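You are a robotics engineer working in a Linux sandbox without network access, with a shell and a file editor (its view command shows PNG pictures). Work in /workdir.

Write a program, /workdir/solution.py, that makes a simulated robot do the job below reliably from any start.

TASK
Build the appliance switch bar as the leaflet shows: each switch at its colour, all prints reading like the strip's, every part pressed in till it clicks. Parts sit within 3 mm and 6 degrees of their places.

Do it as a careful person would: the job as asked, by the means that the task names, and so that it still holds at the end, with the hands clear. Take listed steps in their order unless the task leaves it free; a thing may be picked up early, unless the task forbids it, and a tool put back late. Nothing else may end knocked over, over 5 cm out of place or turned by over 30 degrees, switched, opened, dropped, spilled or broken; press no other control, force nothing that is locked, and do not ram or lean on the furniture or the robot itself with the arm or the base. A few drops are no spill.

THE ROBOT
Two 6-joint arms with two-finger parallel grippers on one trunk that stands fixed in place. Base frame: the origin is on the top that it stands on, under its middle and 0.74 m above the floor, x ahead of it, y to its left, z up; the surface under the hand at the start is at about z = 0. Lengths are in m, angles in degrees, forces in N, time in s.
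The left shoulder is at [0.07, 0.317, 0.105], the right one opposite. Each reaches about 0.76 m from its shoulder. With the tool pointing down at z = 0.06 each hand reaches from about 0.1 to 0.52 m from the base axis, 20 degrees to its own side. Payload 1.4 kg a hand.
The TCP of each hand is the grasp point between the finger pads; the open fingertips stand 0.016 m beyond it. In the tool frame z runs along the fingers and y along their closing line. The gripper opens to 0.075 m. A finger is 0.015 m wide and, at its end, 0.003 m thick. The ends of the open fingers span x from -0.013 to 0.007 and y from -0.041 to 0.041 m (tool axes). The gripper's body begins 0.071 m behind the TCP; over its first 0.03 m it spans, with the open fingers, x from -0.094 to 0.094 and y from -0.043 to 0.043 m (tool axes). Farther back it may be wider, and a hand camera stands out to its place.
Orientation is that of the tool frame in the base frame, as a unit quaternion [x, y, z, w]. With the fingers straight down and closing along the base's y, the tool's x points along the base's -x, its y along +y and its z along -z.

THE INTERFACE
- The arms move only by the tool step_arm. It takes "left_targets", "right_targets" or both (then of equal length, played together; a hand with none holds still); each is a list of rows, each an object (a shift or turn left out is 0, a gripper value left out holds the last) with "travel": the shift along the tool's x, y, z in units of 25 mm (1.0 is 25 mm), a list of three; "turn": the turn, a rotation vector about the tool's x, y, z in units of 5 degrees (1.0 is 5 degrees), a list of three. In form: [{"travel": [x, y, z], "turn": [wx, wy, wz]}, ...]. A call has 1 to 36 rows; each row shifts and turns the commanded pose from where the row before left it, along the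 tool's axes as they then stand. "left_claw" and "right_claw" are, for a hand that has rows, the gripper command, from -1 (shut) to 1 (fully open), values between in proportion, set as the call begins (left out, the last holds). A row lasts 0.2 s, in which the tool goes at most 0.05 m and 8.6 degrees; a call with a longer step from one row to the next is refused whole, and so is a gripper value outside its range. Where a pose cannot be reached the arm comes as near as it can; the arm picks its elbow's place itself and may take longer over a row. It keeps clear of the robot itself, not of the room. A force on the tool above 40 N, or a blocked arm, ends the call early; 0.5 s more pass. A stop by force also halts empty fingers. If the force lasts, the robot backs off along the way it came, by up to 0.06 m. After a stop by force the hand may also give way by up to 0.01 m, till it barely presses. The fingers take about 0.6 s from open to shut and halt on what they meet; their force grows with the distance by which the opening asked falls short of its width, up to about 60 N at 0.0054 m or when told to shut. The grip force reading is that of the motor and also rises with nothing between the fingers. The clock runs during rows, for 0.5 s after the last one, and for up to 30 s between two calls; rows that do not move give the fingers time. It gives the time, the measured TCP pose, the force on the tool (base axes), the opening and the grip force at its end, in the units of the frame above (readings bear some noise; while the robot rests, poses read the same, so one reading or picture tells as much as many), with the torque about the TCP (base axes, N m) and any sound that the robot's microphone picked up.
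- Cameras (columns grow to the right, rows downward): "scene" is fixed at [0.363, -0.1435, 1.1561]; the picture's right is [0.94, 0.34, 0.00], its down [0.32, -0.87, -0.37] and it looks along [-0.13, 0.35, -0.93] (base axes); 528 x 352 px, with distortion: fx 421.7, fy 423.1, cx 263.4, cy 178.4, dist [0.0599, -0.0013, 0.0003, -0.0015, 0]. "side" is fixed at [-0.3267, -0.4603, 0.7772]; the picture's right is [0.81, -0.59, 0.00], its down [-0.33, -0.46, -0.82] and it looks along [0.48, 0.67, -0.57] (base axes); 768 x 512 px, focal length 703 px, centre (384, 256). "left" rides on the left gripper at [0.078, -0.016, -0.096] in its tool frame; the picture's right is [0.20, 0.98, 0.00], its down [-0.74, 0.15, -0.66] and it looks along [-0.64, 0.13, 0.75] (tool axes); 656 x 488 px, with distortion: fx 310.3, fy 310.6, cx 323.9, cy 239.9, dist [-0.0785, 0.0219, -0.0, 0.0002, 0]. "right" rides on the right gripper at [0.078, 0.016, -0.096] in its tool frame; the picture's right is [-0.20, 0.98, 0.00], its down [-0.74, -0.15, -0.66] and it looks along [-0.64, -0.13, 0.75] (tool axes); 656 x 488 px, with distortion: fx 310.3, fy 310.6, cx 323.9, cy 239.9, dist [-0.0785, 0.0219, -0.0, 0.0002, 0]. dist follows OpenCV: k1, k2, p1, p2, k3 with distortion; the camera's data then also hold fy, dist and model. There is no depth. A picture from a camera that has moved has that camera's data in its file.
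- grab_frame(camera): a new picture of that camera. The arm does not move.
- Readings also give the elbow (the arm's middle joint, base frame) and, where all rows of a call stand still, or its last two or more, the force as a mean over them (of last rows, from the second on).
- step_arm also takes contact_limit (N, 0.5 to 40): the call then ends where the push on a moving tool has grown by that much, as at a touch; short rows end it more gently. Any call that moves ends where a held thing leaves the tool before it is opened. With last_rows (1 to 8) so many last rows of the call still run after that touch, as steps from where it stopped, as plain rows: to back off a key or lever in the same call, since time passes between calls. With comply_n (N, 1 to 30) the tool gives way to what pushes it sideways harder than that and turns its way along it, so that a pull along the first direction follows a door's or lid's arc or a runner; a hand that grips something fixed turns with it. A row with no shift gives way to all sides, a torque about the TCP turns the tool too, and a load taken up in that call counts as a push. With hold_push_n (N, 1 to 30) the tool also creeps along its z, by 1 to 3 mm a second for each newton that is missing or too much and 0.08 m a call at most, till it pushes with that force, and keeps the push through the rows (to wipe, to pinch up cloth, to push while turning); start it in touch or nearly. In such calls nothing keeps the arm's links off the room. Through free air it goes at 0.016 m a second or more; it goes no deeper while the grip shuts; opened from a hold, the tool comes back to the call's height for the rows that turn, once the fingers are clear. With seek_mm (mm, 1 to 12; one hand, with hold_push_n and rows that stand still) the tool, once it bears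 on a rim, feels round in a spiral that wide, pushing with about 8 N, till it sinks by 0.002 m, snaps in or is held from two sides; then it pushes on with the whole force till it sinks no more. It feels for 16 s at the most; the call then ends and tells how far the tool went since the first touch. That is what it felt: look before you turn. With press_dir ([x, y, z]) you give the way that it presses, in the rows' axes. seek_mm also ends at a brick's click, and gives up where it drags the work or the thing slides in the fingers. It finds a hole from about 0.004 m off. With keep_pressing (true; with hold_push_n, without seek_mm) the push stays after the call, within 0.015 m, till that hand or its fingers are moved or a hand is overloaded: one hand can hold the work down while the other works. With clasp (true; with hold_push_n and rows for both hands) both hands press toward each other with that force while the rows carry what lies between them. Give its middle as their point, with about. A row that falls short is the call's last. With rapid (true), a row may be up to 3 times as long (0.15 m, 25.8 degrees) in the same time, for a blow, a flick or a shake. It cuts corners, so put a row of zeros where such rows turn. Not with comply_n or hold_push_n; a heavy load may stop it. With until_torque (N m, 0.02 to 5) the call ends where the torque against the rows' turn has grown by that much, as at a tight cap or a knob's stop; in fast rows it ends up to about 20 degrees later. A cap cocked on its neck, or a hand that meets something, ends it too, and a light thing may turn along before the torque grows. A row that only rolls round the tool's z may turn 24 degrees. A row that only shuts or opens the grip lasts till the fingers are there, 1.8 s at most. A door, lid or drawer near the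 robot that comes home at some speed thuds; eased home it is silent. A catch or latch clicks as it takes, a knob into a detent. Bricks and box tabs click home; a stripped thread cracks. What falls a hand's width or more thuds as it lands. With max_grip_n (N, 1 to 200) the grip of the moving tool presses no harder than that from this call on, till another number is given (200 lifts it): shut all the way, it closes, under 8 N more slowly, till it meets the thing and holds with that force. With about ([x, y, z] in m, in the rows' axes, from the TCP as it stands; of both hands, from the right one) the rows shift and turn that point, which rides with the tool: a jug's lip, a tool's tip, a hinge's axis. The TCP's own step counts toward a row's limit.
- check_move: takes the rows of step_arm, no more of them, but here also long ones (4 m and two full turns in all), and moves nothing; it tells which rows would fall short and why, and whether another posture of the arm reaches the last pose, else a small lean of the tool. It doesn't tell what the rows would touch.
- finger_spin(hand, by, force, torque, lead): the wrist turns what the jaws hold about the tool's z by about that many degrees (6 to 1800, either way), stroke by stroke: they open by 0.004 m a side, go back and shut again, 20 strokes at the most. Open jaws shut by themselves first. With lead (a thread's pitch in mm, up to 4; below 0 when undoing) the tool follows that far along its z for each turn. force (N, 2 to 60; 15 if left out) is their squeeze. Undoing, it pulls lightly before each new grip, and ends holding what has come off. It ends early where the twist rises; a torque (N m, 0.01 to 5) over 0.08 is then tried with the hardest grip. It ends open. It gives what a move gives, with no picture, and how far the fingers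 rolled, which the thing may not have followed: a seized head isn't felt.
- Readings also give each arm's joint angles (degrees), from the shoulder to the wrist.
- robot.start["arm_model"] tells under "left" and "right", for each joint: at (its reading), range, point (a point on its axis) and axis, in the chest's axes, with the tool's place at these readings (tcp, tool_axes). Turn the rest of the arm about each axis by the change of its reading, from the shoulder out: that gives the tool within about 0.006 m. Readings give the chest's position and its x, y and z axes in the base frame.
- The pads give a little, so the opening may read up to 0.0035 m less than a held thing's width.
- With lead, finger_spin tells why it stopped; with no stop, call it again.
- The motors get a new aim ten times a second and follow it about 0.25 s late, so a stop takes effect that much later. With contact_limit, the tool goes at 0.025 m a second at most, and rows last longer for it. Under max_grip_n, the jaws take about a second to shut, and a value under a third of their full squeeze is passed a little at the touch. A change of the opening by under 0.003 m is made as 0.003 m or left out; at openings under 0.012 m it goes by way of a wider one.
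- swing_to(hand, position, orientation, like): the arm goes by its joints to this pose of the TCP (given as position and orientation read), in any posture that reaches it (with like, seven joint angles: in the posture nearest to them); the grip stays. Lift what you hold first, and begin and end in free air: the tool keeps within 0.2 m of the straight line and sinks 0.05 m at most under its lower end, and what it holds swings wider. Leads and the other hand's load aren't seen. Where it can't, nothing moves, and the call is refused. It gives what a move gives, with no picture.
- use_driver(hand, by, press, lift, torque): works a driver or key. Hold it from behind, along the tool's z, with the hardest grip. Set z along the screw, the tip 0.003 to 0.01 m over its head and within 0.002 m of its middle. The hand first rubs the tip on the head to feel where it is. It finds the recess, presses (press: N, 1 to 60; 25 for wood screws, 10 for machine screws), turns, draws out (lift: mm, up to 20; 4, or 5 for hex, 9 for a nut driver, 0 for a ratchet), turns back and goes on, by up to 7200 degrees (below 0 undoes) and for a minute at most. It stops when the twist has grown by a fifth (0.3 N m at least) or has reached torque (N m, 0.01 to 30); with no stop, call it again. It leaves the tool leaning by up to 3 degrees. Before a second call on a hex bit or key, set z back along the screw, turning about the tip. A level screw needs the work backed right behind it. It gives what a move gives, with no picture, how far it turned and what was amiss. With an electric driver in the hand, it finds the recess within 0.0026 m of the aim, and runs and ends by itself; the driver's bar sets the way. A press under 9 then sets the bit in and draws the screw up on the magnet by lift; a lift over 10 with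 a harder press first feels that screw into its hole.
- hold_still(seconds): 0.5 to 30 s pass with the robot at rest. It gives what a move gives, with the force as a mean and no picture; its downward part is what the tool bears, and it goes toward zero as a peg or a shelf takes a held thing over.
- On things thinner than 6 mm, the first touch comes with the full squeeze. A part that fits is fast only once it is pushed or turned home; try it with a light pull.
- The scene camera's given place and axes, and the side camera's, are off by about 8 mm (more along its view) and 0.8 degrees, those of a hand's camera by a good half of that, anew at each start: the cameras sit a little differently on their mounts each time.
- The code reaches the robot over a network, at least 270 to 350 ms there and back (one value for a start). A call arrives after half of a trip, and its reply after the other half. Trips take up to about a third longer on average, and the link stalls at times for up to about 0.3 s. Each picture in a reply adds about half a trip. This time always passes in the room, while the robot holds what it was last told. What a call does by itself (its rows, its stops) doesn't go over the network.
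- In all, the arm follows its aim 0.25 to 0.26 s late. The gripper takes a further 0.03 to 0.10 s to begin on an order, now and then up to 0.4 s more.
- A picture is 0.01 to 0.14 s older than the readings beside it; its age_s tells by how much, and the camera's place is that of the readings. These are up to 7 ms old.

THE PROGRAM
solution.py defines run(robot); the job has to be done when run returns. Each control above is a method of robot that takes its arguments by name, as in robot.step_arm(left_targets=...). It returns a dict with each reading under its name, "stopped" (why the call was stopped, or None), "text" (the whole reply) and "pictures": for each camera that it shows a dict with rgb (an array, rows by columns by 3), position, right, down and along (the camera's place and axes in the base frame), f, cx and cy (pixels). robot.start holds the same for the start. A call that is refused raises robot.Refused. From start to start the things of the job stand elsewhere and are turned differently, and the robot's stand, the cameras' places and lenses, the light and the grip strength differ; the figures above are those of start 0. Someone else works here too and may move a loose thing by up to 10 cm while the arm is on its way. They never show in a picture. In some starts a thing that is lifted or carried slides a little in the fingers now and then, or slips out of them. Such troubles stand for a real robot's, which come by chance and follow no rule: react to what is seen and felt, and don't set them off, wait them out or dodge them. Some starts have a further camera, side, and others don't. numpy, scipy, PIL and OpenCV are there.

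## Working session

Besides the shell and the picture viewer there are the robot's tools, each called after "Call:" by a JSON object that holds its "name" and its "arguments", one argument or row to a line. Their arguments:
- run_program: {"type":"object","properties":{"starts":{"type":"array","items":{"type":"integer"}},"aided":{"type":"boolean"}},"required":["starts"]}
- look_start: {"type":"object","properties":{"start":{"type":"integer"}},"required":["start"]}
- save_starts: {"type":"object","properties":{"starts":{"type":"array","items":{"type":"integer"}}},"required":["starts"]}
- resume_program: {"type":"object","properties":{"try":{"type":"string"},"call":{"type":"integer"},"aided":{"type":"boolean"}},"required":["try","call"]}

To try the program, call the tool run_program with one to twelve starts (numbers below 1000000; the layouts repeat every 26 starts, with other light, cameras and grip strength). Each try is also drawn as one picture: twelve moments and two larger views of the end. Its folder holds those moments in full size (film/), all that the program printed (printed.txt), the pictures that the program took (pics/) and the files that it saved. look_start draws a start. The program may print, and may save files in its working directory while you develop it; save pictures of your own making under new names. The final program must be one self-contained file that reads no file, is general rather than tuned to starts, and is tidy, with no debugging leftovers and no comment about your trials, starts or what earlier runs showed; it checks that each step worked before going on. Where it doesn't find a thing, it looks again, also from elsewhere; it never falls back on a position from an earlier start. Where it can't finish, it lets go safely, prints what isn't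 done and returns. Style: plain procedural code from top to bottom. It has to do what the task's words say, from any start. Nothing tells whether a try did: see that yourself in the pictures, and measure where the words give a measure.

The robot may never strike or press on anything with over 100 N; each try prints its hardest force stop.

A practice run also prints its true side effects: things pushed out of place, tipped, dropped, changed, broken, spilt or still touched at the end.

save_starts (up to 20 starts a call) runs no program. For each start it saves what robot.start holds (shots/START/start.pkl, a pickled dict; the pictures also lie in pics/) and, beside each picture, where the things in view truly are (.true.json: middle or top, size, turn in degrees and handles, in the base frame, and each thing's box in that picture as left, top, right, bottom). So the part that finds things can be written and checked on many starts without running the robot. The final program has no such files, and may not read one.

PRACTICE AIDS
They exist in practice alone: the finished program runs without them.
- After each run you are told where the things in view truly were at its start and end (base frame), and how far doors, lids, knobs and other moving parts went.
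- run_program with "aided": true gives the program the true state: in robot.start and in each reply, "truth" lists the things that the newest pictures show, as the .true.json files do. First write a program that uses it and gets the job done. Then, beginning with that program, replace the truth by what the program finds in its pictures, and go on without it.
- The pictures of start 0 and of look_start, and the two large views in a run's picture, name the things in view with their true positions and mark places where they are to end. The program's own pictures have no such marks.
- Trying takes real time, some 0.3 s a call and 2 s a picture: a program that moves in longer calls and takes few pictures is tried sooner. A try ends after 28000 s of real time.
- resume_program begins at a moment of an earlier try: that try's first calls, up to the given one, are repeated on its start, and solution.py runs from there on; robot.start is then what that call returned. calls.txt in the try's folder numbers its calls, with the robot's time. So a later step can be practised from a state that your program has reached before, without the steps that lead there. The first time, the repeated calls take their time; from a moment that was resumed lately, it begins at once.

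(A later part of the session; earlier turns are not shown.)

```bash
cd /workdir; python fin.py; python fin.py _final.py; python lint.py; cat src/1_geometry.py
```

```text
1975 lines; longest 120 over 130: 0
1975 lines; longest 120 over 130: 0
unused top {'_', 'run'}
attrs never read set()
"""Builds the appliance switch bar: grommets, grid frame, switches, fuses, face plate.

Lengths are in mm, angles in degrees, and a pose is a 4 x 4 matrix. Everything is planned in
the frame of the bar, which is found in the pictures: the origin lies on the bench under the
box's middle, x runs along the bar the way the strip reads, y is the strip's "up", z is up.
Parts are found by fitting their edges to the hand cameras' pictures. Each sight of the bar
also improves a model of how far the arm truly is from its readings.
"""
import re
from types import SimpleNamespace as Record

import cv2
import numpy as np
from numpy.linalg import inv, norm
from scipy.spatial.transform import Rotation

job = Record(robot=None, reading=None, hands={}, parts=[], clicks=0, strip=[[] for _ in range(8)],
             random=np.random.default_rng(0))


class Trouble(Exception):
    """A step did not work out; the caller looks again and makes a new plan."""


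# ---------------------------------------------------------------- poses and solids

def turn(axis, degrees):
    angle = np.radians(np.asarray(degrees, float))
    k = "xyz".index(axis)
    i, j = (k + 1) % 3, (k + 2) % 3
    pose = np.zeros(angle.shape + (4, 4))
    pose[..., k, k] = pose[..., 3, 3] = 1
    pose[..., i, i] = pose[..., j, j] = np.cos(angle)
    pose[..., j, i], pose[..., i, j] = np.sin(angle), -np.sin(angle)
    return pose


def shift(x, y, z):
    offset = np.stack(np.broadcast_arrays(x, y, z), -1)
    pose = np.tile(np.eye(4), offset.shape[:-1] + (1, 1))
    pose[..., :3, 3] = offset
    return pose


def twist(six):
    """The pose for a shift and a rotation vector."""
    six = np.asarray(six, float)
    pose = shift(six[..., 0], six[..., 1], six[..., 2])
    pose[..., :3, :3] = Rotation.from_rotvec(np.radians(six[..., 3:])).as_matrix()
    return pose


def untwist(pose):
    rotation = np.degrees(Rotation.from_matrix(pose[..., :3, :3]).as_rotvec())
    return np.concatenate([pose[..., :3, 3], rotation], -1)


def carry(pose, points):
    return np.asarray(points, float) @ np.swapaxes(pose[..., :3, :3], -1, -2) + (
        pose[:3, 3] if pose.ndim == 2 else pose[..., None, :3, 3])


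def raised(pose, height):
    return shift(0, 0, height) @ pose


def lattice(*axes):
    return np.stack(np.meshgrid(*axes, indexing="ij"), -1).reshape(-1, len(axes)).astype(float)


def rectangle(x0, x1, y0, y1, z):
    return np.array([(x0, y0, z), (x1, y0, z), (x1, y1, z), (x0, y1, z)], float)


def circle(x, y, z, radius, sides=16):
    angle = np.arange(sides) * 2 * np.pi / sides
    radius = radius / np.cos(np.pi / sides)
    return np.c_[x + radius * np.cos(angle), y + radius * np.sin(angle), np.full(sides, z)]


def taper(low, high):
    """A solid is its eight corners; this one spans two level rectangles."""
    return np.r_[rectangle(*low), rectangle(*high)]


def block(x0, x1, y0, y1, z0, z1):
    return taper((x0, x1, y0, y1, z0), (x0, x1, y0, y1, z1))


def drum(radius, z0, z1, slabs=6):
    a, b = radius * np.cos(np.pi / 2 / slabs), radius * np.sin(np.pi / 2 / slabs)
    return list(carry(turn("z", np.arange(slabs) * 180 / slabs), block(-a, a, -b, b, z0, z1)))


def outline(corners):
    return list(zip(corners, np.roll(corners, -1, 0)))


def wires(solid):
    return outline(solid[:4]) + outline(solid[4:]) + list(zip(solid[:4], solid[4:]))


def spread_along(edges, spacing):
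    """Points along edges, and the edges' directions at them."""
    points, directions = [], []
    for a, b in np.array(edges, float):
        count = max(1, round(norm(b - a) / spacing))
        points += [a + (b - a) * (k + 0.5) / count for k in range(count)]
        directions += [(b - a) / norm(b - a)] * count
    return np.array(points), np.array(directions)


def sides(solids):
    return np.asarray(solids)[:, [(0, 1, 2, 3), (4, 5, 6, 7), (0, 1, 5, 4), (1, 2, 6, 5), (2, 3, 7, 6), (3, 0, 4, 7)]]


def faces(solids):
    """The solids' bounding planes, as 6 x solids x 4; inside is below zero."""
    quads = sides(solids)
    normals = np.cross(quads[:, :, 2] - quads[:, :, 0], quads[:, :, 3] - quads[:, :, 1])
    middles = quads.mean(2)
    outward = np.sign((normals * (middles - middles.mean(1, keepdims=True))).sum(2, keepdims=True))
    normals *= outward / norm(normals, axis=2, keepdims=True)
    return np.concatenate([normals, -(normals * middles).sum(2, keepdims=True)], 2).swapaxes(0, 1)


def in_batches(function, items):
    """Keeps the function's work arrays small."""
    return np.concatenate([function(some) for some in np.array_split(np.asarray(items), len(items) // 500 + 1)])


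def heights(planes, points):
    return np.float32(planes) @ np.float32(np.c_[points, np.ones(len(points))]).T


def distance(planes, points):
    return in_batches(lambda some: heights(planes, some).max(0).min(0), points)


def hidden(planes, points, eye, grown=-0.15):
    """Which points the solids, grown by so much, hide from the eye."""
    there = heights(planes, [eye]) - grown

    def is_cut_off(some):
        here = heights(planes, some) - grown
        with np.errstate(divide="ignore", invalid="ignore"):
            crossing = here / (here - there)
        return (np.where(here > 0, crossing, 0).max(0) < np.where(there > 0, crossing, 1).min(0)).any(0)

    return in_batches(is_cut_off, points)


# ---------------------------------------------------------------- the parts and the bench

def make_shape(solids, edges, spacing, hull=None):
    points, directions = spread_along(edges, spacing)
    hull = solids if hull is None else hull
    skin = np.r_[np.concatenate(hull), spread_along(sum(map(wires, hull), []), 6 * spacing)[0]]
    return Record(solids=np.array(solids), planes=faces(solids), points=points, directions=directions,
                  hull=np.array(hull), skin=skin)


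SLOTS = (np.arange(8) - 3.5) * 26
BOX_TOP, FLOOR = 47.9, 21.8
GRID_THICK, PLATE_THICK = 8.5, 9.0
FLANGE, BODY, LABEL, ROCKER = 10.3, 22.2, 10.9, 13.8
CAP, STEM = 9.0, 6.0


def bar_shape():
    board, box = block(-159.9, 159.9, -54.9, 54.9, 0, 18), block(-127.9, 127.9, -25.8, 25.8, 18, BOX_TOP)
    solids = [board, block(-109, 109, -23.2, 23.2, 18, 21.8),
              block(-127.9, 127.9, -25.8, -23.2, 18, BOX_TOP), block(-127.9, 127.9, 23.2, 25.8, 18, BOX_TOP),
              block(-127.9, -109, -25.8, 25.8, 18, BOX_TOP), block(109, 127.9, -25.8, 25.8, 18, BOX_TOP)]
    edges = wires(board) + wires(box) + outline(rectangle(-109, 109, -23.2, 23.2, BOX_TOP))
    edges += outline(rectangle(-110.2, 110.2, -52.1, -31.8, 18))
    for x in SLOTS[::2]:
        edges += outline(rectangle(x - 11.1, x + 11.1, -40, -33.3, 18))
    for x in (-60, 60):
        edges += outline(circle(x, 0, 21.8, 10))
    return make_shape(solids, edges, 4)


def frame_shape(length, width, thick, windows, holes=()):
    """A flat frame, its origin in the middle of its underside."""
    whole = block(-length, length, -width, width, 0, thick)
    side = windows[0][3]
    ribs = np.r_[-length, np.ravel([window[:2] for window in windows]), length].reshape(-1, 2)
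    solids = [block(-length, length, -width, -side, 0, thick), block(-length, length, side, width, 0, thick)]
    solids += [block(a, b, -width, width, 0, thick) for a, b in ribs]
    edges = wires(whole) + sum((outline(rectangle(*window, thick)) for window in windows), [])
    edges += sum((outline(circle(x, y, thick, 2.7, 8)) for x, y in holes), [])
    return make_shape(solids, edges, 3.5, [whole] if holes else None)


def module_shape(face):
    """Its origin lies under the flange, z points out of the face and y is the print's "up".
    Its corners are rounded, so the edges that a picture shows lie a little inside its hull."""
    hull = [block(-12.4, 12.4, -19, 19, 0, FLANGE), block(-10.2, 10.2, -16.45, 16.45, -BODY, 0),
            block(-9.65, 9.65, -14.4, 14.4, FLANGE, FLANGE + 3)]
    flange, body = block(-12, 12, -19.05, 19.05, -0.1, 10.5), block(-10.05, 10.05, -16.5, 16.5, -BODY, -0.1)
    rocker = taper((-9.5, 9.5, -14.4, 14.4, 10.5), (-8.9, 8.9, -14.4, 14.4, ROCKER))
    edges = wires(flange) + wires(body)[:4] + wires(body)[8:]
    if face == "rocker":
        return make_shape([flange, body, rocker], edges + wires(rocker), 2, hull)
    if face == "label":
        edges += outline(rectangle(-8.2, 8.2, -14.6, 14.6, LABEL))
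    return make_shape([flange, body], edges, 2, hull)


def grommet_shape():
    """Its origin lies under the cap."""
    rims = ((CAP, 11.5), (CAP - 1.5, 13), (0, 13), (-STEM, 7.9))
    edges = sum((outline(circle(0, 0, z, radius, 32)) for z, radius in rims), [])
    solids = drum(13, 0, CAP - 1.5) + drum(11.5, 0, CAP) + drum(7.9, -STEM, 0)
    return make_shape(solids, edges, 2.5, drum(13, 0, CAP, 4) + drum(9.5, -STEM, 0, 2))


BAR = bar_shape()
COLOURS = ("red", "yellow", "green", "blue")
SHAPES = dict.fromkeys(COLOURS, module_shape("rocker"))
SHAPES.update(
    fuse=module_shape("label"), module=module_shape(None), grommet=grommet_shape(),
    grid=frame_shape(129, 27, GRID_THICK, [(x - 10.9, x + 10.9, -17, 17) for x in SLOTS],
                     [(-117, 0), (117, -12), (117, 12)]),
    plate=frame_shape(134, 29, PLATE_THICK, [(-104.5, 104.5, -20, 20)]))
FRAMES = ("grid", "plate")
MODULES = (*COLOURS, "fuse", "module")

# The ways a part can rest on the bench.
UPRIGHT = shift(0, 0, BODY)
ON_SIDE = shift(0, 0, 12.35) @ turn("y", -84.4)
MODULE_RESTS = [ON_SIDE, UPRIGHT, shift(0, 0, 18.9) @ turn("x", 83.5), shift(0, 0, FLANGE + 1.2) @ turn("y", 180)]
GROMMET_RESTS = [shift(0, 0, STEM + 0.4), shift(0, 0, 10.1) @ turn("y", 51), shift(0, 0, 13) @ turn("y", 90),
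                 shift(0, 0, CAP) @ turn("y", 180)]
RESTS = dict.fromkeys(MODULES, MODULE_RESTS) | {"grommet": GROMMET_RESTS, "grid": [], "plate": []}
TOPPLING = shift(0, 0, 15.2) @ turn("y", -106)  # let go like this, a module settles on its side
RAILS = lattice(np.arange(-120, 121, 20), (-23.5, 23.5), [GRID_THICK])

# What stands round the bar: the rack, three leaflet stands and the neighbouring job's place.
RACK = [block(-266, 266, 127, 143, 0, 6)] + [block(x - 8, x + 8, 105, 165, 0, 12) for x in (-250, -50, 50, 250)]
RACK_PLACES = {"grid": shift(-155, 135, 12), "plate": shift(155, 135, 12)}
LEAFLETS = [taper((-480, -48, 192, 385, 0), (-480, -48, 345, 360, 275)),
            taper((396, 830, 192, 385, 0), (396, 830, 345, 360, 275)),
            taper((-44, 387, 372, 390, 0), (-44, 387, 228, 245, 276)), block(-44, 387, 193, 390, 0, 6),
            *[taper((x - 8, x + 8, 198, 380, 0), (x - 8, x + 8, 258, 270, 215)) for x in (47, 298)]]
NEIGHBOUR = [block(417, 463, -53, -7, 0, 36), block(465, 620, -70, 75, 0, 24), block(450, 600, 90, 170, 0, 74),
             block(690, 900, -170, 200, 0, 280)]
BENCH = (-490, 470, -330, 200)


def is_over_bench(points, border=0):
    return ((points[..., :2] > np.add(BENCH[::2], border)) & (points[..., :2] < np.add(BENCH[1::2], -border))).all(-1)
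```

```bash
cd /workdir; cat src/2_arm.py
```

```text
# ---------------------------------------------------------------- the arms

LIMITS = np.array([(-140, 140), (-86, 116), (4, 173), (-86.5, 86.5), (-86, 86), (-116, 116)])
FRICTION = np.array([0.3, 0.6, 0.5, 0.32, 0.4, 0.32])  # how far each joint trails its command
EFFORT = np.array([1.2, 1.2, 1, 0.8, 0.7, 0.6])
FOLDED = np.array([0, -15, 100, 80, 0, 0.0])
DOWN = turn("y", 180)
# How large an arm's errors may be: joint offsets, sag, stand, tool and link lengths.
ERROR_SIZES = np.r_[1, 1, 1, 3, 1.5, 2.5, 0.5, 0.7, 1.2, 0.3, 0.7, 0.3, 20, 20, 6, 0.6, 0.6, 1.5,
                    1, 1, 1, 0.2, 0.2, 0.2, 1.5, 1.5, 1.5]


def chain(q, longer=(0, 0, 0)):
    """Upper arm, forearm, wrist and tool in the frame of the arm's foot."""
    upper = turn("z", q[..., 0]) @ shift(20, 0, 0) @ turn("y", q[..., 1])
    fore = upper @ shift(0, 0, 264 + longer[0]) @ turn("y", q[..., 2])
    wrist = fore @ shift(-60, 0, 245 + longer[1]) @ turn("y", q[..., 3])
    tool = wrist @ shift(0, 0, 74 + longer[2]) @ turn("x", q[..., 4]) @ turn("z", q[..., 5]) @ shift(44, 0, 166.2)
    return upper, fore, wrist, tool


def unchain(tool):
    """The joint angles for a pose in the frame of the arm's foot; past reach, the elbow leaves its range."""
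    x, y, z = np.moveaxis((tool @ [-44, 0, -166.2, 1])[..., :3], -1, 0)
    swing = np.degrees(np.arctan2(y, x))
    axes = turn("z", -swing) @ tool
    pitch = np.arctan2(axes[..., 0, 2], axes[..., 2, 2]) % (2 * np.pi)
    yaw, roll = -np.arcsin(np.clip(axes[..., 1, 2], -1, 1)), np.arctan2(axes[..., 1, 0], axes[..., 1, 1])
    out, up, fore = np.hypot(x, y) - 20 - 74 * np.sin(pitch), z - 74 * np.cos(pitch), np.hypot(60, 245)
    cosine = (out ** 2 + up ** 2 - 264 ** 2 - fore ** 2) / (2 * 264 * fore)
    bend = np.arccos(np.clip(cosine, -1, 1))
    shoulder = np.arctan2(out, up) - np.arctan2(fore * np.sin(bend), 264 + fore * np.cos(bend))
    elbow = np.where(cosine < 0.985, bend + np.arctan2(60, 245), 0)
    return np.stack([swing, *np.degrees([shoulder, elbow, pitch - shoulder - elbow, yaw, roll])], -1)


def links(hand, q, errors=None):
    """Where the links truly are, in the bar's frame, when the joints read q."""
    errors = hand.errors if errors is None else errors
    angles = np.radians(np.moveaxis(q, -1, 0))
    upper, fore, pitch = np.cumsum(angles[1:4], 0)
    on_wrist = np.sin(pitch) / 2
    on_elbow = on_wrist + 0.84 * np.sin(fore - 0.24)
    loads = np.stack([on_elbow + 0.88 * np.sin(upper), on_elbow, on_wrist, np.cos(angles[5]),
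                      np.sin(angles[4]), np.sin(angles[5])], -1)
    sag = (loads * errors[6:12]) @ np.eye(6)[[1, 2, 3, 3, 4, 4]]
    *arm, tool = (hand.stand @ twist(errors[12:18]) @ link for link in chain(q + errors[:6] + sag, errors[24:]))
    return *arm, tool @ twist(errors[18:24])


def tool_at(hand, q):
    return links(hand, q)[3]


def joints_for(hand, tool):
    """The joint readings that truly bring the tool to this pose."""
    to_foot = inv(hand.stand @ twist(hand.errors[12:18]))
    ideal = unchain(to_foot @ tool)
    q = ideal - hand.errors[:6]
    for _ in range(2):
        q = q + np.clip(ideal - unchain(to_foot @ tool_at(hand, q)), -3, 3)
    return np.where(ideal[..., 2:3] > 0, q, 999)


def slack(q):
    """Degrees left to the nearest joint limit."""
    return np.minimum(q - LIMITS[:, 0], LIMITS[:, 1] - q).min(-1)


def sensitivity(hand, q):
    """How the tool's pose, in its own axes, changes with each of the arm's errors."""
    nudged = [links(hand, q, hand.errors + step)[3] for step in np.eye(len(ERROR_SIZES)) * 0.01]
    return untwist(inv(tool_at(hand, q)) @ np.array(nudged)).T / 0.01


def learn(hand, q, tool, noise):
    """Kalman update of the arm's errors from a sighting of the tool's true pose."""
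    before = hand.errors
    for _ in range(2):
        slope = sensitivity(hand, q)
        gain = hand.doubt @ slope.T @ inv(slope @ hand.doubt @ slope.T + noise)
        hand.errors = before + gain @ (untwist(inv(tool_at(hand, q)) @ tool) + slope @ (hand.errors - before))
    hand.doubt = hand.doubt - gain @ slope @ hand.doubt


def set_up_hand(name):
    side = 1 if name == "left" else -1
    foot = np.add(job.reading["arm_model"][name]["point"][0], job.reading["chest position"]) * 1000
    foot = shift(foot[0], foot[1], job.reading["chest position"][2] * 1000)
    mount = shift(78, -16 * side, -96.8)
    mount[:3, :3] = Rotation.from_matrix(np.transpose(
        [(0.2025 * side, 0.9793, 0), (-0.7387, 0.153 * side, -0.6565), (-0.643, 0.133 * side, 0.7543)])).as_matrix()
    job.hands[name] = Record(name=name, side=side, foot=foot, stand=foot, mount=mount, errors=0 * ERROR_SIZES,
                             doubt=np.diag(ERROR_SIZES ** 2), calibrated=False, usable=True, anchored=False,
                             held=None, grip=None, aside=np.r_[75 if name == "left" else 0, FOLDED[1:]],
                             barred=np.full((1, 6), 999.0), trail=np.zeros((0, 6)))


def ask(control, **arguments):
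    """Calls the robot, and counts the parts that are heard to click home or to pop out."""
    reply = getattr(job.robot, control)(**arguments)
    heard = str(reply.get("heard"))
    job.clicks += heard.count("snap") + heard.count("click") - heard.count("pop")
    return reply


def take_picture(camera):
    return ask("grab_frame", camera=camera)["pictures"][camera]


def take_reading(reading):
    job.reading = reading
    for hand in job.hands.values():
        hand.read = shift(*np.multiply(reading[hand.name + "_position"], 1000))
        hand.read[:3, :3] = Rotation.from_quat(reading[hand.name + "_orientation"]).as_matrix()
        hand.q = unchain(inv(hand.foot) @ hand.read)
        hand.width = reading[hand.name + "_gripper_width"] * 1000
    return reading


# ---------------------------------------------------------------- keeping clear

# A finger's sections: z, back, front and thickness.
FINGER = np.array([(16, -5, 7.6, 2.8), (-12, -28.5, 7.8, 7.5), (-38, -55, 8, 18), (-50, -88, 8, 23), (-62, -90, 9, 25)])


def gripper_solids(width):
    pieces = [taper((b0, f0, 0, t0, z0), (b1, f1, 0, t1, z1))
              for (z0, b0, f0, t0), (z1, b1, f1, t1) in zip(FINGER, FINGER[1:])]
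    finger = np.array(pieces) + (0, width / 2, 0)
    return np.r_[finger, finger * (1, -1, 1), [block(-94, 12, -62, 62, -100, -61)]]


def gripper_balls(hand, width):
    """Balls (x, y, z, radius) in the tool's frame that cover fingers, body and camera."""
    balls = []
    for z in (16, 12, 7, 2, -3, -7, -12, -22, -34, -44, -51, -60):
        back, front, thick = (np.interp(-z, -FINGER[:, 0], FINGER[:, k]) for k in (1, 2, 3))
        section = [(front, 0), (front, thick), (back, 0), (back - (z < -50), thick * (0.6 if z > -40 else 0.95))]
        if z < -5:
            section.append(((back + front) / 2, thick * 0.8))
        balls += [(x, side * (width / 2 + y), z, (16 - z) / 30) for x, y in section for side in (-1, 1)]
    balls += [(x, y, -84, 17) for x in (-79, -42, -2) for y in (-35, 0, 35)]
    balls += [(-44, 0, z, 42) for z in (-120, -150, -180)]
    balls += [(82, -16 * hand.side, -102, 24), (45, -10 * hand.side, -108, 14), (15, -5 * hand.side, -112, 14)]
    return np.array(balls)


def arm_solids(hand, q):
    """Foot, upper arm, forearm and wrist."""
    upper, fore, wrist, _ = links(hand, q)
    foot = hand.stand @ twist(hand.errors[12:18])
    return [carry(foot, block(-38, 38, -102, 102, -105, -100)), *carry(foot, np.array(drum(46, -105, -45, 3))),
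            carry(foot @ turn("z", q[0]), block(-40, 58, -42, 42, -45, 40)),
            carry(upper, block(-34, 34, -36, 36, 0, 305)),
            carry(fore, block(-95, 35, -40, 40, -35, 280)), carry(wrist, block(-105, 40, -45, 45, -40, 180))]


def surroundings(hand, but=None):
    """All solids that the hand could meet while the other arm is aside, except one part and its own arm."""
    other = job.hands["right" if hand.name == "left" else "left"]
    mast = carry(hand.stand @ inv(hand.foot), np.array([block(-48, 48, -48, 48, 0, 800), *drum(62, 0, 25, 2)]))
    solids = [*BAR.solids, *RACK, *LEAFLETS, *NEIGHBOUR, *mast, *arm_solids(other, other.aside),
              carry(tool_at(other, other.aside), block(-100, 105, -70, 70, -130, 25))]
    for part in job.parts:
        if part is not but and part is not hand.held:
            solids += list(carry(part.pose, SHAPES[part.kind].hull))
    return solids


def clearance(hand, q, planes, width, load=None):
    """For each posture, the least gap from the hand (with the load's points) and arm to everything else."""
    upper, fore, wrist, tool = links(hand, q)
    balls = gripper_balls(hand, width)
    if load is not None:
        balls = np.r_[balls, np.c_[load, np.zeros(len(load))]]
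    hand_points = carry(tool, balls[:, :3])
    arm_points = [carry(wrist, [(0, 0, 0), (-50, 0, 35), (-68, 0, 74)]),
                  carry(fore, [(-60, 0, z) for z in (40, 110, 180)]), carry(upper, [(0, 0, 264)])]
    points = np.concatenate([hand_points, *arm_points], 1)
    radii = np.r_[balls[:, 3], 45, 42, 46, 45, 42, 42, 55]
    gaps = np.minimum(distance(planes, points.reshape(-1, 3)).reshape(len(q), -1), points[..., 2]) - radii
    foot = hand.stand @ twist(hand.errors[12:18])
    on_foot, on_arm = carry(inv(foot), hand_points), carry(inv(upper), hand_points)
    to_foot = np.maximum(norm(on_foot[..., :2], axis=2) - 46, on_foot[..., 2] + 20)
    on_arm[..., 2] -= np.clip(on_arm[..., 2], 0, 264)
    to_arm = np.maximum(norm(on_arm[..., ::2], axis=2) - 35, np.abs(on_arm[..., 1]) - 42)
    to_barred = 3 * (norm((q[:, None] - hand.barred) * (0.4, 0.7, 1, 1, 0.7, 0.3), axis=2) - 7)
    return np.c_[gaps, np.minimum(to_foot, to_arm) - np.minimum(balls[:, 3], 14), to_barred].min(1)


def load_points(hand):
    return None if hand.held is None else carry(hand.grip, SHAPES[hand.held.kind].skin)


# ---------------------------------------------------------------- moving

def hover_over(tool):
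    """Back from a pose, half way between straight up and straight back."""
    away = (0, 0, 1) - tool[..., :3, 2]
    return shift(*np.moveaxis(45 * away / norm(away, axis=-1, keepdims=True), -1, 0)) @ tool


def anchor(hand):
    """Makes the commanded pose known, which it is not at the start, after a stop or once it has drifted."""
    if not hand.anchored:
        hand.aim = np.clip(hand.q, LIMITS[:, 0], LIMITS[:, 1])
        hand.command = hand.foot @ chain(hand.aim)[3]
        try:
            take_reading(ask("swing_to", hand=hand.name, position=(hand.command[:3, 3] / 1000).tolist(),
                             orientation=Rotation.from_matrix(hand.command[:3, :3]).as_quat().tolist(),
                             like=list(job.reading[hand.name + "_joint angles"])))
            hand.anchored = True
        except job.robot.Refused:
            hand.anchored = False


def targets(hand, commands):
    """The rows that lead from the first of some commanded poses through the others."""
    rows = untwist(inv(commands[:-1]) @ np.array(commands[1:]))
    rows = [{"travel": (row[:3] / 25).tolist(), "turn": (row[3:] / 5).tolist()} for row in rows]
    return {hand.name + "_targets": rows}


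def step(hand, commands, **options):
    try:
        reading = take_reading(ask("step_arm", **targets(hand, commands), **options))
    except job.robot.Refused as refusal:
        hand.anchored = False
        raise Trouble("a move was refused: %s" % refusal)
    if reading["stopped"] or "out of reach" in reading["text"]:
        hand.anchored = False
    return reading


def set_fingers(hand, width, **options):
    step(hand, [np.eye(4), np.eye(4)], **options, **{hand.name + "_claw": float(np.clip(width / 37.5 - 1, -1, 1))})


def shun(hand, q):
    """Keeps the arm away from this posture from now on."""
    hand.barred = np.r_[hand.barred, [q]]


def first_refused(hand, postures):
    """The first posture on the way through these that the robot would not take, or None."""
    corners = np.r_[[hand.aim], postures]
    along = np.r_[0, np.cumsum(norm(np.diff(corners, axis=0), axis=1) + 0.01)]
    marks = np.sort(np.r_[along[1:], np.linspace(0, along[-1], 37 - len(postures))[1:-1]])
    q = np.transpose([np.interp(marks, along, joint) for joint in corners.T])
    try:
        text = ask("check_move", **targets(hand, [hand.command, *hand.foot @ chain(q)[3]]))["text"]
    except job.robot.Refused:
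        return None
    refused = re.search(r"fall short: row (\d+)", text)
    return q[int(refused[1]) - 1] if refused else None


def follow(hand, postures, pace=1.0, lead=FRICTION):
    """Moves the joints through the postures, easing in and out, and leading each by its friction while it moves."""
    anchor(hand)
    commands = [hand.command]
    for q in postures:
        start, way, hand.aim = hand.aim, q - hand.aim, q
        path = hand.foot @ chain(np.linspace(start, q, 9))[3]
        pieces = untwist(inv(path[:-1]) @ path[1:])
        length = 8 * max(norm(pieces[:, :3], axis=1).max() / (46 * pace), norm(pieces[:, 3:], axis=1).max() / 8)
        share = np.r_[0.4, np.ones(int(np.ceil(length))), 0.35, 0.15] if length > 0.4 else np.ones(1)
        share = (np.cumsum(share) / share.sum())[:, None]
        commands += list(hand.foot @ chain(start + share * way + lead * np.sign(way) * (np.abs(way) > 0.04))[3])
    hand.command = hand.foot @ chain(hand.aim)[3]
    commands += [commands[-1], hand.command]
    for first in range(0, len(commands) - 1, 36):
        reading = step(hand, commands[first:first + 37])
        if reading["stopped"]:
            raise Trouble("the arm was stopped: %s" % reading["stopped"])
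        if "out of reach" in reading["text"] and np.abs(hand.q - hand.aim).max() > 4:
            raise Trouble("the arm fell short")


def glide(hand, tool, pace=0.2, lead=FRICTION):
    """A short straight move of the tool."""
    anchor(hand)
    start = tool_at(hand, hand.aim)
    way = untwist(inv(start) @ tool)
    pieces = int(norm(way[:3]) // 35) + 1
    postures = joints_for(hand, start @ twist(np.outer(np.arange(1, pieces + 1) / pieces, way)))
    if slack(postures).min() < -4:
        raise Trouble("a pose is out of reach")
    follow(hand, np.clip(postures, LIMITS[:, 0] - 0.5, LIMITS[:, 1] + 0.5), pace, lead)


def nudge(hand, point, offset, roll=0):
    """Shifts a point of the tool by a small offset, using the joints that follow small steps best."""
    joints = [1, 3, 4]
    q = hand.aim + np.eye(6)[5] * (roll if abs(roll) > 0.08 else 0)
    tools = tool_at(hand, q + np.r_[np.zeros((1, 6)), np.eye(6)[joints] * 0.01])
    offset = offset - carry(tools[0], point) + carry(tool_at(hand, hand.aim), point)
    slope = (carry(tools[1:], [point])[:, 0] - carry(tools[0], point)).T / 0.01
    change = np.linalg.solve(slope.T @ slope + 0.05 * np.eye(3), slope.T @ offset)
    change[np.abs(change) * norm(slope, axis=0) < (0.5, 0.3, 0.3)] = 0
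    q[joints] += np.clip(change, -2, 2)
    follow(hand, [np.clip(q, LIMITS[:, 0] - 0.5, LIMITS[:, 1] + 0.5)])


def settle(hand, tool, within):
    """Trims the tool's position by the readings."""
    for _ in range(3):
        offset = tool[:3, 3] - tool_at(hand, hand.q)[:3, 3]
        if norm(offset) < within or norm(offset) > 7:
            break
        nudge(hand, (0, 0, 0), offset)
    return norm(tool[:3, 3] - tool_at(hand, hand.q)[:3, 3])


def clear_route(hand, goal, margin, extra):
    """The shortest way to a posture over up to two stops that keeps the margin, except near its ends.
    A load is carried over the bench only."""
    planes, load, width = faces(surroundings(hand)), load_points(hand), hand.width
    ends = np.array([hand.aim, goal])
    tools = tool_at(hand, ends)
    room = clearance(hand, ends, planes, width, load)
    lifted = joints_for(hand, np.concatenate([raised(tools, height) for height in (25, 55, 90)]))
    folded = np.where([1, 0, 0, 0, 0, 1], ends, FOLDED)
    midway = [(ends.mean(0) + folded.mean(0) * share) / (1 + share) for share in (0.3, 1)]
    stops = np.r_[lifted, hand.trail[-4:], folded, (ends + folded) / 2, midway]
    strewn = stops[job.random.integers(6, len(stops), extra)] + job.random.normal(0, 10 + extra / 8, (extra, 6))
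    stops = np.r_[stops, strewn]
    stops = np.r_[ends, stops[slack(stops) > 0]]
    checked = {}

    def clear(a, b):
        if (a, b) not in checked:
            q = np.linspace(stops[a], stops[b], int(norm((stops[a] - stops[b]) * EFFORT) / 2.5) + 3)
            places = tool_at(hand, q)[:, :3, 3]
            away = norm(places[:, None] - tools[:, :3, 3], axis=2)
            needed = np.minimum((room - 1.5 + away / 5).min(1), margin)
            safe = load is None or (is_over_bench(places, 20) | (away.min(1) < 40)).all()
            checked[a, b] = safe and (clearance(hand, q, planes, width, load) >= needed).all()
        return checked[a, b]

    between = range(2, len(stops))
    lengths = norm((stops[:, None] - stops) * EFFORT, axis=2) + 10
    routes = [(0, 1)] + [(0, a, 1) for a in between] + [(0, a, b, 1) for a in between for b in between if a != b]
    for route in sorted(routes, key=lambda route: lengths[route[:-1], route[1:]].sum()):
        legs = list(zip(route, route[1:]))
        if all(clear(a, b) for a, b in [legs[0], legs[-1]] + legs):
            return stops[list(route[1:])]
    return None


def travel(hand, goal, width=None, then=()):
    """Sets the fingers and goes to a posture by a clear way, if the robot would go on from there to some others."""
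    if width is not None and abs(width - hand.width) > 1.5:
        set_fingers(hand, width)
    anchor(hand)
    tries = [(16, 24), (16, 90), (8, 90), (4, 150)]
    for _ in range(8):
        route = clear_route(hand, goal, *tries[0])
        if route is None:
            tries = tries[1:] or tries
            continue
        refused = first_refused(hand, [*route, *then])
        if refused is None:
            hand.trail = np.r_[hand.trail, route]
            follow(hand, route)
            hand.anchored &= norm((hand.read - hand.command)[:3, 3]) < 3 and np.abs(hand.q - goal).max() < 2
            if np.abs(hand.q - goal).max() > 6:
                raise Trouble("the arm did not arrive")
            return
        dbg('  REFUSED', refused.round(), 'goal', goal.round())
        shun(hand, refused)
        if min(norm(refused - end) for end in (goal, *then)) < 12:
            break
    if len(tries) > 1:
        shun(hand, goal)
    raise Trouble("no clear way for the arm")


def approach(hand, tool, width=None):
    """Goes to the hover pose that belongs to a pose of the tool."""
    above, there = joints_for(hand, np.array([hover_over(tool), tool]))
    travel(hand, above, width, [np.clip(there, LIMITS[:, 0], LIMITS[:, 1])])
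```

```bash
cd /workdir; cat src/5_planning.py
```

```text
# ---------------------------------------------------------------- planning a part's way to its seat

def grasp_pair(place, tilt, width, cost, pad=(1, 0, 13), play=8):
    """The two grasps that close along the place's y, tilted about it, with the place at this point of the pads."""
    return [Record(tool=place @ turn("y", tilt) @ DOWN @ turn("z", flip) @ inv(shift(*pad)),
                   width=width, opening=min(75, width + 2 * play), cost=cost) for flip in (0, 180)]


def grasps_for(kind):
    """Grasps as poses of the tool in the part's frame; the usual ones cost nothing."""
    grasps = []
    if kind == "grommet":
        for tilt, play in lattice((-16, -8, 0, -25, 12, -35, 24, 35), (7, 4)):
            place = shift(0, 0, 2.6 + 4.5 * abs(np.sin(np.radians(tilt))))
            pad = (1.3 - np.clip(tilt / 8, -2, 2), 0, 16)
            grasps += grasp_pair(place, tilt, 25.5, abs(tilt + 12) // 10 + 7 - play, pad, play)[:1]
        for tilt, play in lattice(np.arange(48, 313, 12), (7, 4)):
            from_below = CAP - 2.4 - 6.5 * abs(np.sin(np.radians(tilt)))
            height, depth = (CAP / 2, 12) if abs(tilt - 180) > 55 else (from_below, 16)
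            grasps += grasp_pair(shift(0, 0, height), tilt, 25.5, 11 - play, (1.3, 0, depth), play)[:1]
        grasps += grasp_pair(shift(0, 0, -1.5), 180, 16, 12, (1.3, 0, 16), 4)[:1]
    elif kind in FRAMES:
        width = np.ptp(SHAPES[kind].skin[:, 1])
        for x, tilt, depth in lattice((0, -30, 30, -60, 60), (0, -12, 12, -24, 24), (9, 14)):
            cost = (x / 15) ** 2 + abs(tilt) // 13 * 2 + depth - 9
            grasps += grasp_pair(shift(x, 0, 4.5), tilt, width, cost, (0, 0, depth))
        for x, side, tilt in lattice((-13, 13, -39, 39, -65, 65), (-1, 1), (0,) if kind == "grid" else (0, -20, 20)):
            rail = shift(x, side * (width / 2 - 4.8), 4.5)
            grasps += grasp_pair(rail, tilt, 9.6, 12 + abs(x) // 20, (-1.5, 0, 13.5), 6)
        inner, outer = SHAPES[kind].solids[-1, :2, 0]
        for end, tilt in lattice((-1, 1), (0, -22, 22, -41, 41, -44, 44)):
            end_bar = shift(end * (inner + outer) / 2, tilt / 10, 5 + abs(tilt) / 14) @ turn("z", 90)
            pair = grasp_pair(end_bar, tilt, outer - inner, 14, (1.3, 0, 13), 6)
            grasps += [grasp for grasp in pair if grasp.tool[2, 0] < 0.5]
    else:
        flange, across, deep = shift(0, 0, FLANGE / 2), turn("z", 90), shift(0, 0, -4.8) @ turn("x", 90)
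        grasps += grasp_pair(flange, 0, 38, 0, (-1, 0, 13)) + grasp_pair(flange @ across, 0, 24.8, 12, (-1, 0, 13))
        grasps += grasp_pair(shift(0, 0, -10), 180, 32.9, 3)
        for side in (-1, 1):
            grasps += grasp_pair(flange, 20 * side, 38, 6, (-1, 0, 13))
            for tilt in (126, 135, 144):
                grasps += grasp_pair(shift(2 * side, 0, -13), tilt * side, 32.9, 3)
            for tilt in (36, 42, 48, 57, 66, 75, 84.4, 94, 103, 112, 122, 132):
                grasps += grasp_pair(flange @ shift(3.5 * side, 0, 0), tilt * side, 38, 0 if tilt in (42, 84.4) else 1)
                grasps += grasp_pair(flange @ shift(6 * side, 0, 0), tilt * side, 38, 8, play=4)
            for tilt in (42, 54, 66, 78, 90, 102, 114, 126, 138):
                grasps += grasp_pair(deep @ shift(3 * side, 0, 0), tilt * side, 34.8, 12, play=5)
                grasps += grasp_pair(flange @ across @ shift(10 * side, 0, 0), tilt * side, 24.8, 3)
            grasps += grasp_pair(flange @ shift(10.5 * side, 0, 0), 84.4 * side, 38, 9, play=5)
    return grasps


def hold_costs(hand, tools, opening, planes, lean, least=1, shut_to=None):
    """How awkward it is to take or let go of a part with the tool at these poses; endless where it can't be done."""
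    costs = np.full(len(tools), np.inf)
    left = np.flatnonzero(hand.usable & (tools[:, 2, 2] < -np.cos(np.radians(lean))))
    if len(left):
        q, above = joints_for(hand, np.array([tools[left], hover_over(tools[left])]))
        spare = np.minimum(slack(q), slack(above) + 1)
        left, q, above, spare = (values[spare > 1.5] for values in (left, q, above, spare))
    if len(left):
        gap = np.minimum(clearance(hand, q, planes, opening), clearance(hand, above, planes, opening) - 2)
        if shut_to:
            gap[clearance(hand, q, planes, shut_to) < -0.3] = -np.inf
        askew = np.maximum(opening * np.abs(tools[left, 2, 1]) - 6, 0)
        strain = np.abs(q[:, 4]) / 60 + np.maximum(q[:, 2] - 128, 0) / 4 + askew
        costs[left] = np.where(gap > least, 14 / np.maximum(gap, 1) + 8 / spare + strain, np.inf)
    return costs + 3 * (hand.name == "right")


def placing_costs(hand, plan, grasp, planes, least=1):
    tools = plan.poses @ grasp.tool
    return np.r_[hold_costs(hand, tools[plan.is_seat], grasp.width + 5, planes, plan.lean, least),
                 hold_costs(hand, tools[~plan.is_seat], grasp.opening, planes, 56, least)]


def topples(part, poses):
    """Whether the part is set down in these poses only to fall, or be pushed, on to another face."""
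    return poses[..., 2, 2] < 0.3 if part.kind in FRAMES else np.isclose(poses[..., 2, 2], TOPPLING[2, 2])


def ways_to_set_down(part):
    """The right way up, and the ways of resting or toppling that lead there from how the part lies now."""
    if part.kind in FRAMES:
        on_edge = [shift(0, 25 * side, SHAPES[part.kind].skin[:, 1].max()) @ turn("x", 90 * side) for side in (-1, 1)]
        return [np.eye(4), *on_edge] if part.upside_down else [np.eye(4)]
    if part.kind in MODULES:
        rests = [rest @ turn("z", angle) for rest in MODULE_RESTS for angle in (0, 180)]
        now = max(rests, key=lambda rest: rest[2, :3] @ part.pose[2, :3])
        if now[2, 2] < -0.9:
            return [UPRIGHT, now, TOPPLING, TOPPLING @ turn("z", 180)]
        return [UPRIGHT] if now[2, 2] > 0.9 else [UPRIGHT, now]
    standing, tipped, on_edge, upside_down = GROMMET_RESTS
    halfway = (tipped, raised(on_edge @ turn("y", 5), 2.7)) if part.pose[2, 2] < 0.5 else ()
    rests = [standing] + [rest @ turn("z", angle) for rest in halfway for angle in (0, 180)]
    return rests + [upside_down] if part.pose[2, 2] < -0.5 else rests


def resting_places(part, seat):
    """Poses on free bench, near the part and its seat, in which it can be set down for a new grasp."""
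    hand, is_frame, effort = job.hands["left"], part.kind in FRAMES, min(part.failures, 4)
    planes = faces([*surroundings(hand, part), *arm_solids(hand, hand.q)[:5]])
    spots = lattice(np.arange(BENCH[0] + 70, BENCH[1] - 60, 20), np.arange(BENCH[2] + 70, BENCH[3] - 10, 20), [10])
    turns = turn("z", np.arange(-85, 86, 10) if is_frame else np.arange(0, 360, 20))
    spines = spots[:, None, None] + carry(turns, lattice(np.arange(-120, 121, 40) if is_frame else [0], [0], [0]))
    rooms = (distance(planes, spines.reshape(-1, 3)).reshape(spines.shape[:3]) * is_over_bench(spines, 10)).min(2)
    free = rooms > 45 - 3 * effort
    detour = 0.6 * norm(spots - seat[:3, 3], axis=1) + 0.4 * norm(spots - part.pose[:3, 3], axis=1)
    merit = 2.5 * np.minimum(rooms.max(1), 90) + 60 * is_over_bench(spots, 130) - detour
    chosen = []
    for k in np.argsort(-merit):
        is_apart = all(norm(spots[k] - spots[other]) > (45 if is_frame else 65) for other in chosen)
        if free[k].any() and is_apart and len(chosen) < 9 + 3 * effort + 30 * part.upside_down:
            chosen.append(k)
    return [shift(*spots[k, :2], 0) @ turns[free[k]] @ rest for k in chosen for rest in ways_to_set_down(part)]


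def make_plan(part, seat):
    """The poses that the part can be brought to, with the cost of getting from each to the seat."""
    seats = seat @ turn("z", np.arange(0, 360, 90 if part.kind == "grommet" else 360))[:0 if part.upside_down else None]
    poses = np.concatenate([seats, *resting_places(part, seat)])
    plan = Record(poses=poses, is_seat=np.arange(len(poses)) < len(seats), lean=12 if part.kind in MODULES else 28,
                  planes={name: faces(surroundings(hand, part)) for name, hand in job.hands.items()})
    dearest = 4 * (part.failures + (part.pose[2, 2] < (0.9 if part.kind == "grommet" else -0.9)))
    dearest += 14 * part.upside_down + 5 * (part.kind in FRAMES)
    costs = np.array([placing_costs(hand, plan, grasp, plan.planes[hand.name]) + grasp.cost / 2
                      for hand in job.hands.values() for grasp in grasps_for(part.kind) if grasp.cost <= dearest])
    detour = (norm(poses[:, :3, 3] - seat[:3, 3], axis=1) + norm(poses[:, :3, 3] - part.pose[:3, 3], axis=1)) / 150
    plan.to_go = np.select([plan.is_seat, topples(part, poses)], [0, 100 + detour], np.inf)
    for _ in range(4):
        onward = (costs + plan.to_go).min(1, keepdims=True)
        plan.to_go = np.minimum(plan.to_go, (costs + onward).min(0) + detour + 12)
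    return plan


def like_poses(part):
    """The poses that can't be told from the part's own, out of the bench if it seems sunk into that."""
    sunk = max(0, -carry(part.pose, SHAPES[part.kind].points)[:, 2].min())
    return raised(part.pose, sunk) @ turn("z", np.arange(0, 360, 15 if part.kind == "grommet" else 360))


def choose_grasp(part, plan):
    """The best hand and grasp for the part as it lies, if there is one. After failures, chance has a say."""
    poses, options = like_poses(part), []
    for hand in job.hands.values():
        for grasp in grasps_for(part.kind):
            costs = hold_costs(hand, poses @ grasp.tool, grasp.opening, plan.planes[hand.name], 56, 1, grasp.width)
            costs += grasp.cost + part.failures * job.random.uniform(0, 4, len(poses))
            options.append((costs.min(), hand, grasp, poses[costs.argmin()]))
    least, best = np.inf, (None, None)
    for cost, hand, grasp, pose in sorted(options, key=lambda option: option[0]):
        if cost + (0 if abs(grasp.tool[2, 2]) > 0.85 else plan.to_go[~plan.is_seat].min()) < least:
            cost += (placing_costs(hand, plan, grasp, plan.planes[hand.name]) + plan.to_go).min()
            if cost < least:
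                least, best, part.pose = cost, (hand, grasp), pose
    return best


def choose_place(hand, plan, may_fit):
    """The index of the best of the plan's poses for the part as it is held, if it can be brought to any."""
    as_held = Record(tool=inv(hand.grip), width=hand.grasp.width, opening=hand.grasp.opening)
    costs = placing_costs(hand, plan, as_held, faces(surroundings(hand)), -0.7) + np.minimum(plan.to_go, 500)
    costs += norm(joints_for(hand, plan.poses @ as_held.tool) - hand.q, axis=1) / 100
    costs[plan.is_seat] += 0 if may_fit else np.inf
    return costs.argmin() if np.isfinite(costs.min()) else None


def touches(spot, turns, width, but=None, moves=()):
    """Ways to set the fingertips on a spot and then move them, as (cost, hand, pose of the tool), the best first."""
    ways = []
    for hand in job.hands.values():
        tools = spot @ turns @ DOWN @ shift(-1.3, 0, -16)
        planes = faces(surroundings(hand, None if moves else but))
        costs = hold_costs(hand, tools, width, planes, 56) + 30 * (1 + tools[:, 2, 2])
        for move in moves:
            tools, costs = tools[np.isfinite(costs)], costs[np.isfinite(costs)]
            costs += hold_costs(hand, shift(*move) @ tools, width, faces(surroundings(hand, but)), 56)
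        ways += [(cost, hand, tool) for cost, tool in zip(costs, tools) if np.isfinite(cost)]
    return sorted(ways, key=lambda way: way[0])


def any_leans():
    towards, lean, spin = job.random.uniform(0, (360, 55, 360), (900, 3)).T
    return turn("z", towards) @ turn("y", lean) @ turn("z", spin)


def choose_shove(part):
    """A hand, a pose of its shut fingers behind the part and a move that pushes that to where it is easier to take."""
    skin = carry(part.pose, SHAPES[part.kind].skin)
    middle = (skin.min(0) + skin.max(0)) / 2
    planes = {name: faces(surroundings(hand, part)) for name, hand in job.hands.items()}
    left = job.hands["left"]
    near = faces([*surroundings(left, part), *arm_solids(left, left.q)[:5]])
    headings = turn("z", np.arange(0, 360, 20) + job.random.uniform(0, 20))[:, :3, 0]
    room = np.array([[distance(near, skin + heading * far).min() for far in (0, 9, 22, 45)] for heading in headings])
    free = (room.min(1) > np.minimum(room[:, 0] - 1, 4)) & is_over_bench(middle + 45 * headings, 45)
    ends = (shift(*45 * headings.T)[:, None] @ like_poses(part)).reshape(-1, 4, 4)
    costs = np.min([hold_costs(hand, ends @ grasp.tool, grasp.opening, planes[hand.name], 56) + grasp.cost
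                    for hand in job.hands.values() for grasp in grasps_for(part.kind)], 0)
    costs = costs.reshape(len(headings), -1).min(1)
    for heading in headings[free][np.argsort((np.minimum(costs, 40) - np.minimum(room[:, -1], 90) / 3)[free])]:
        for gap in (9, 20):
            spot, move = middle + (((skin - middle) @ heading).min() - gap) * heading, (gap + 40) * heading
            ways = touches(shift(*spot[:2], skin[:, 2].min() + 8), any_leans(), 0, part, [move, move / 2])
            if ways and ways[0][0] < 45:
                return *ways[0][1:], move
    raise Trouble("the part can't be got at")
```

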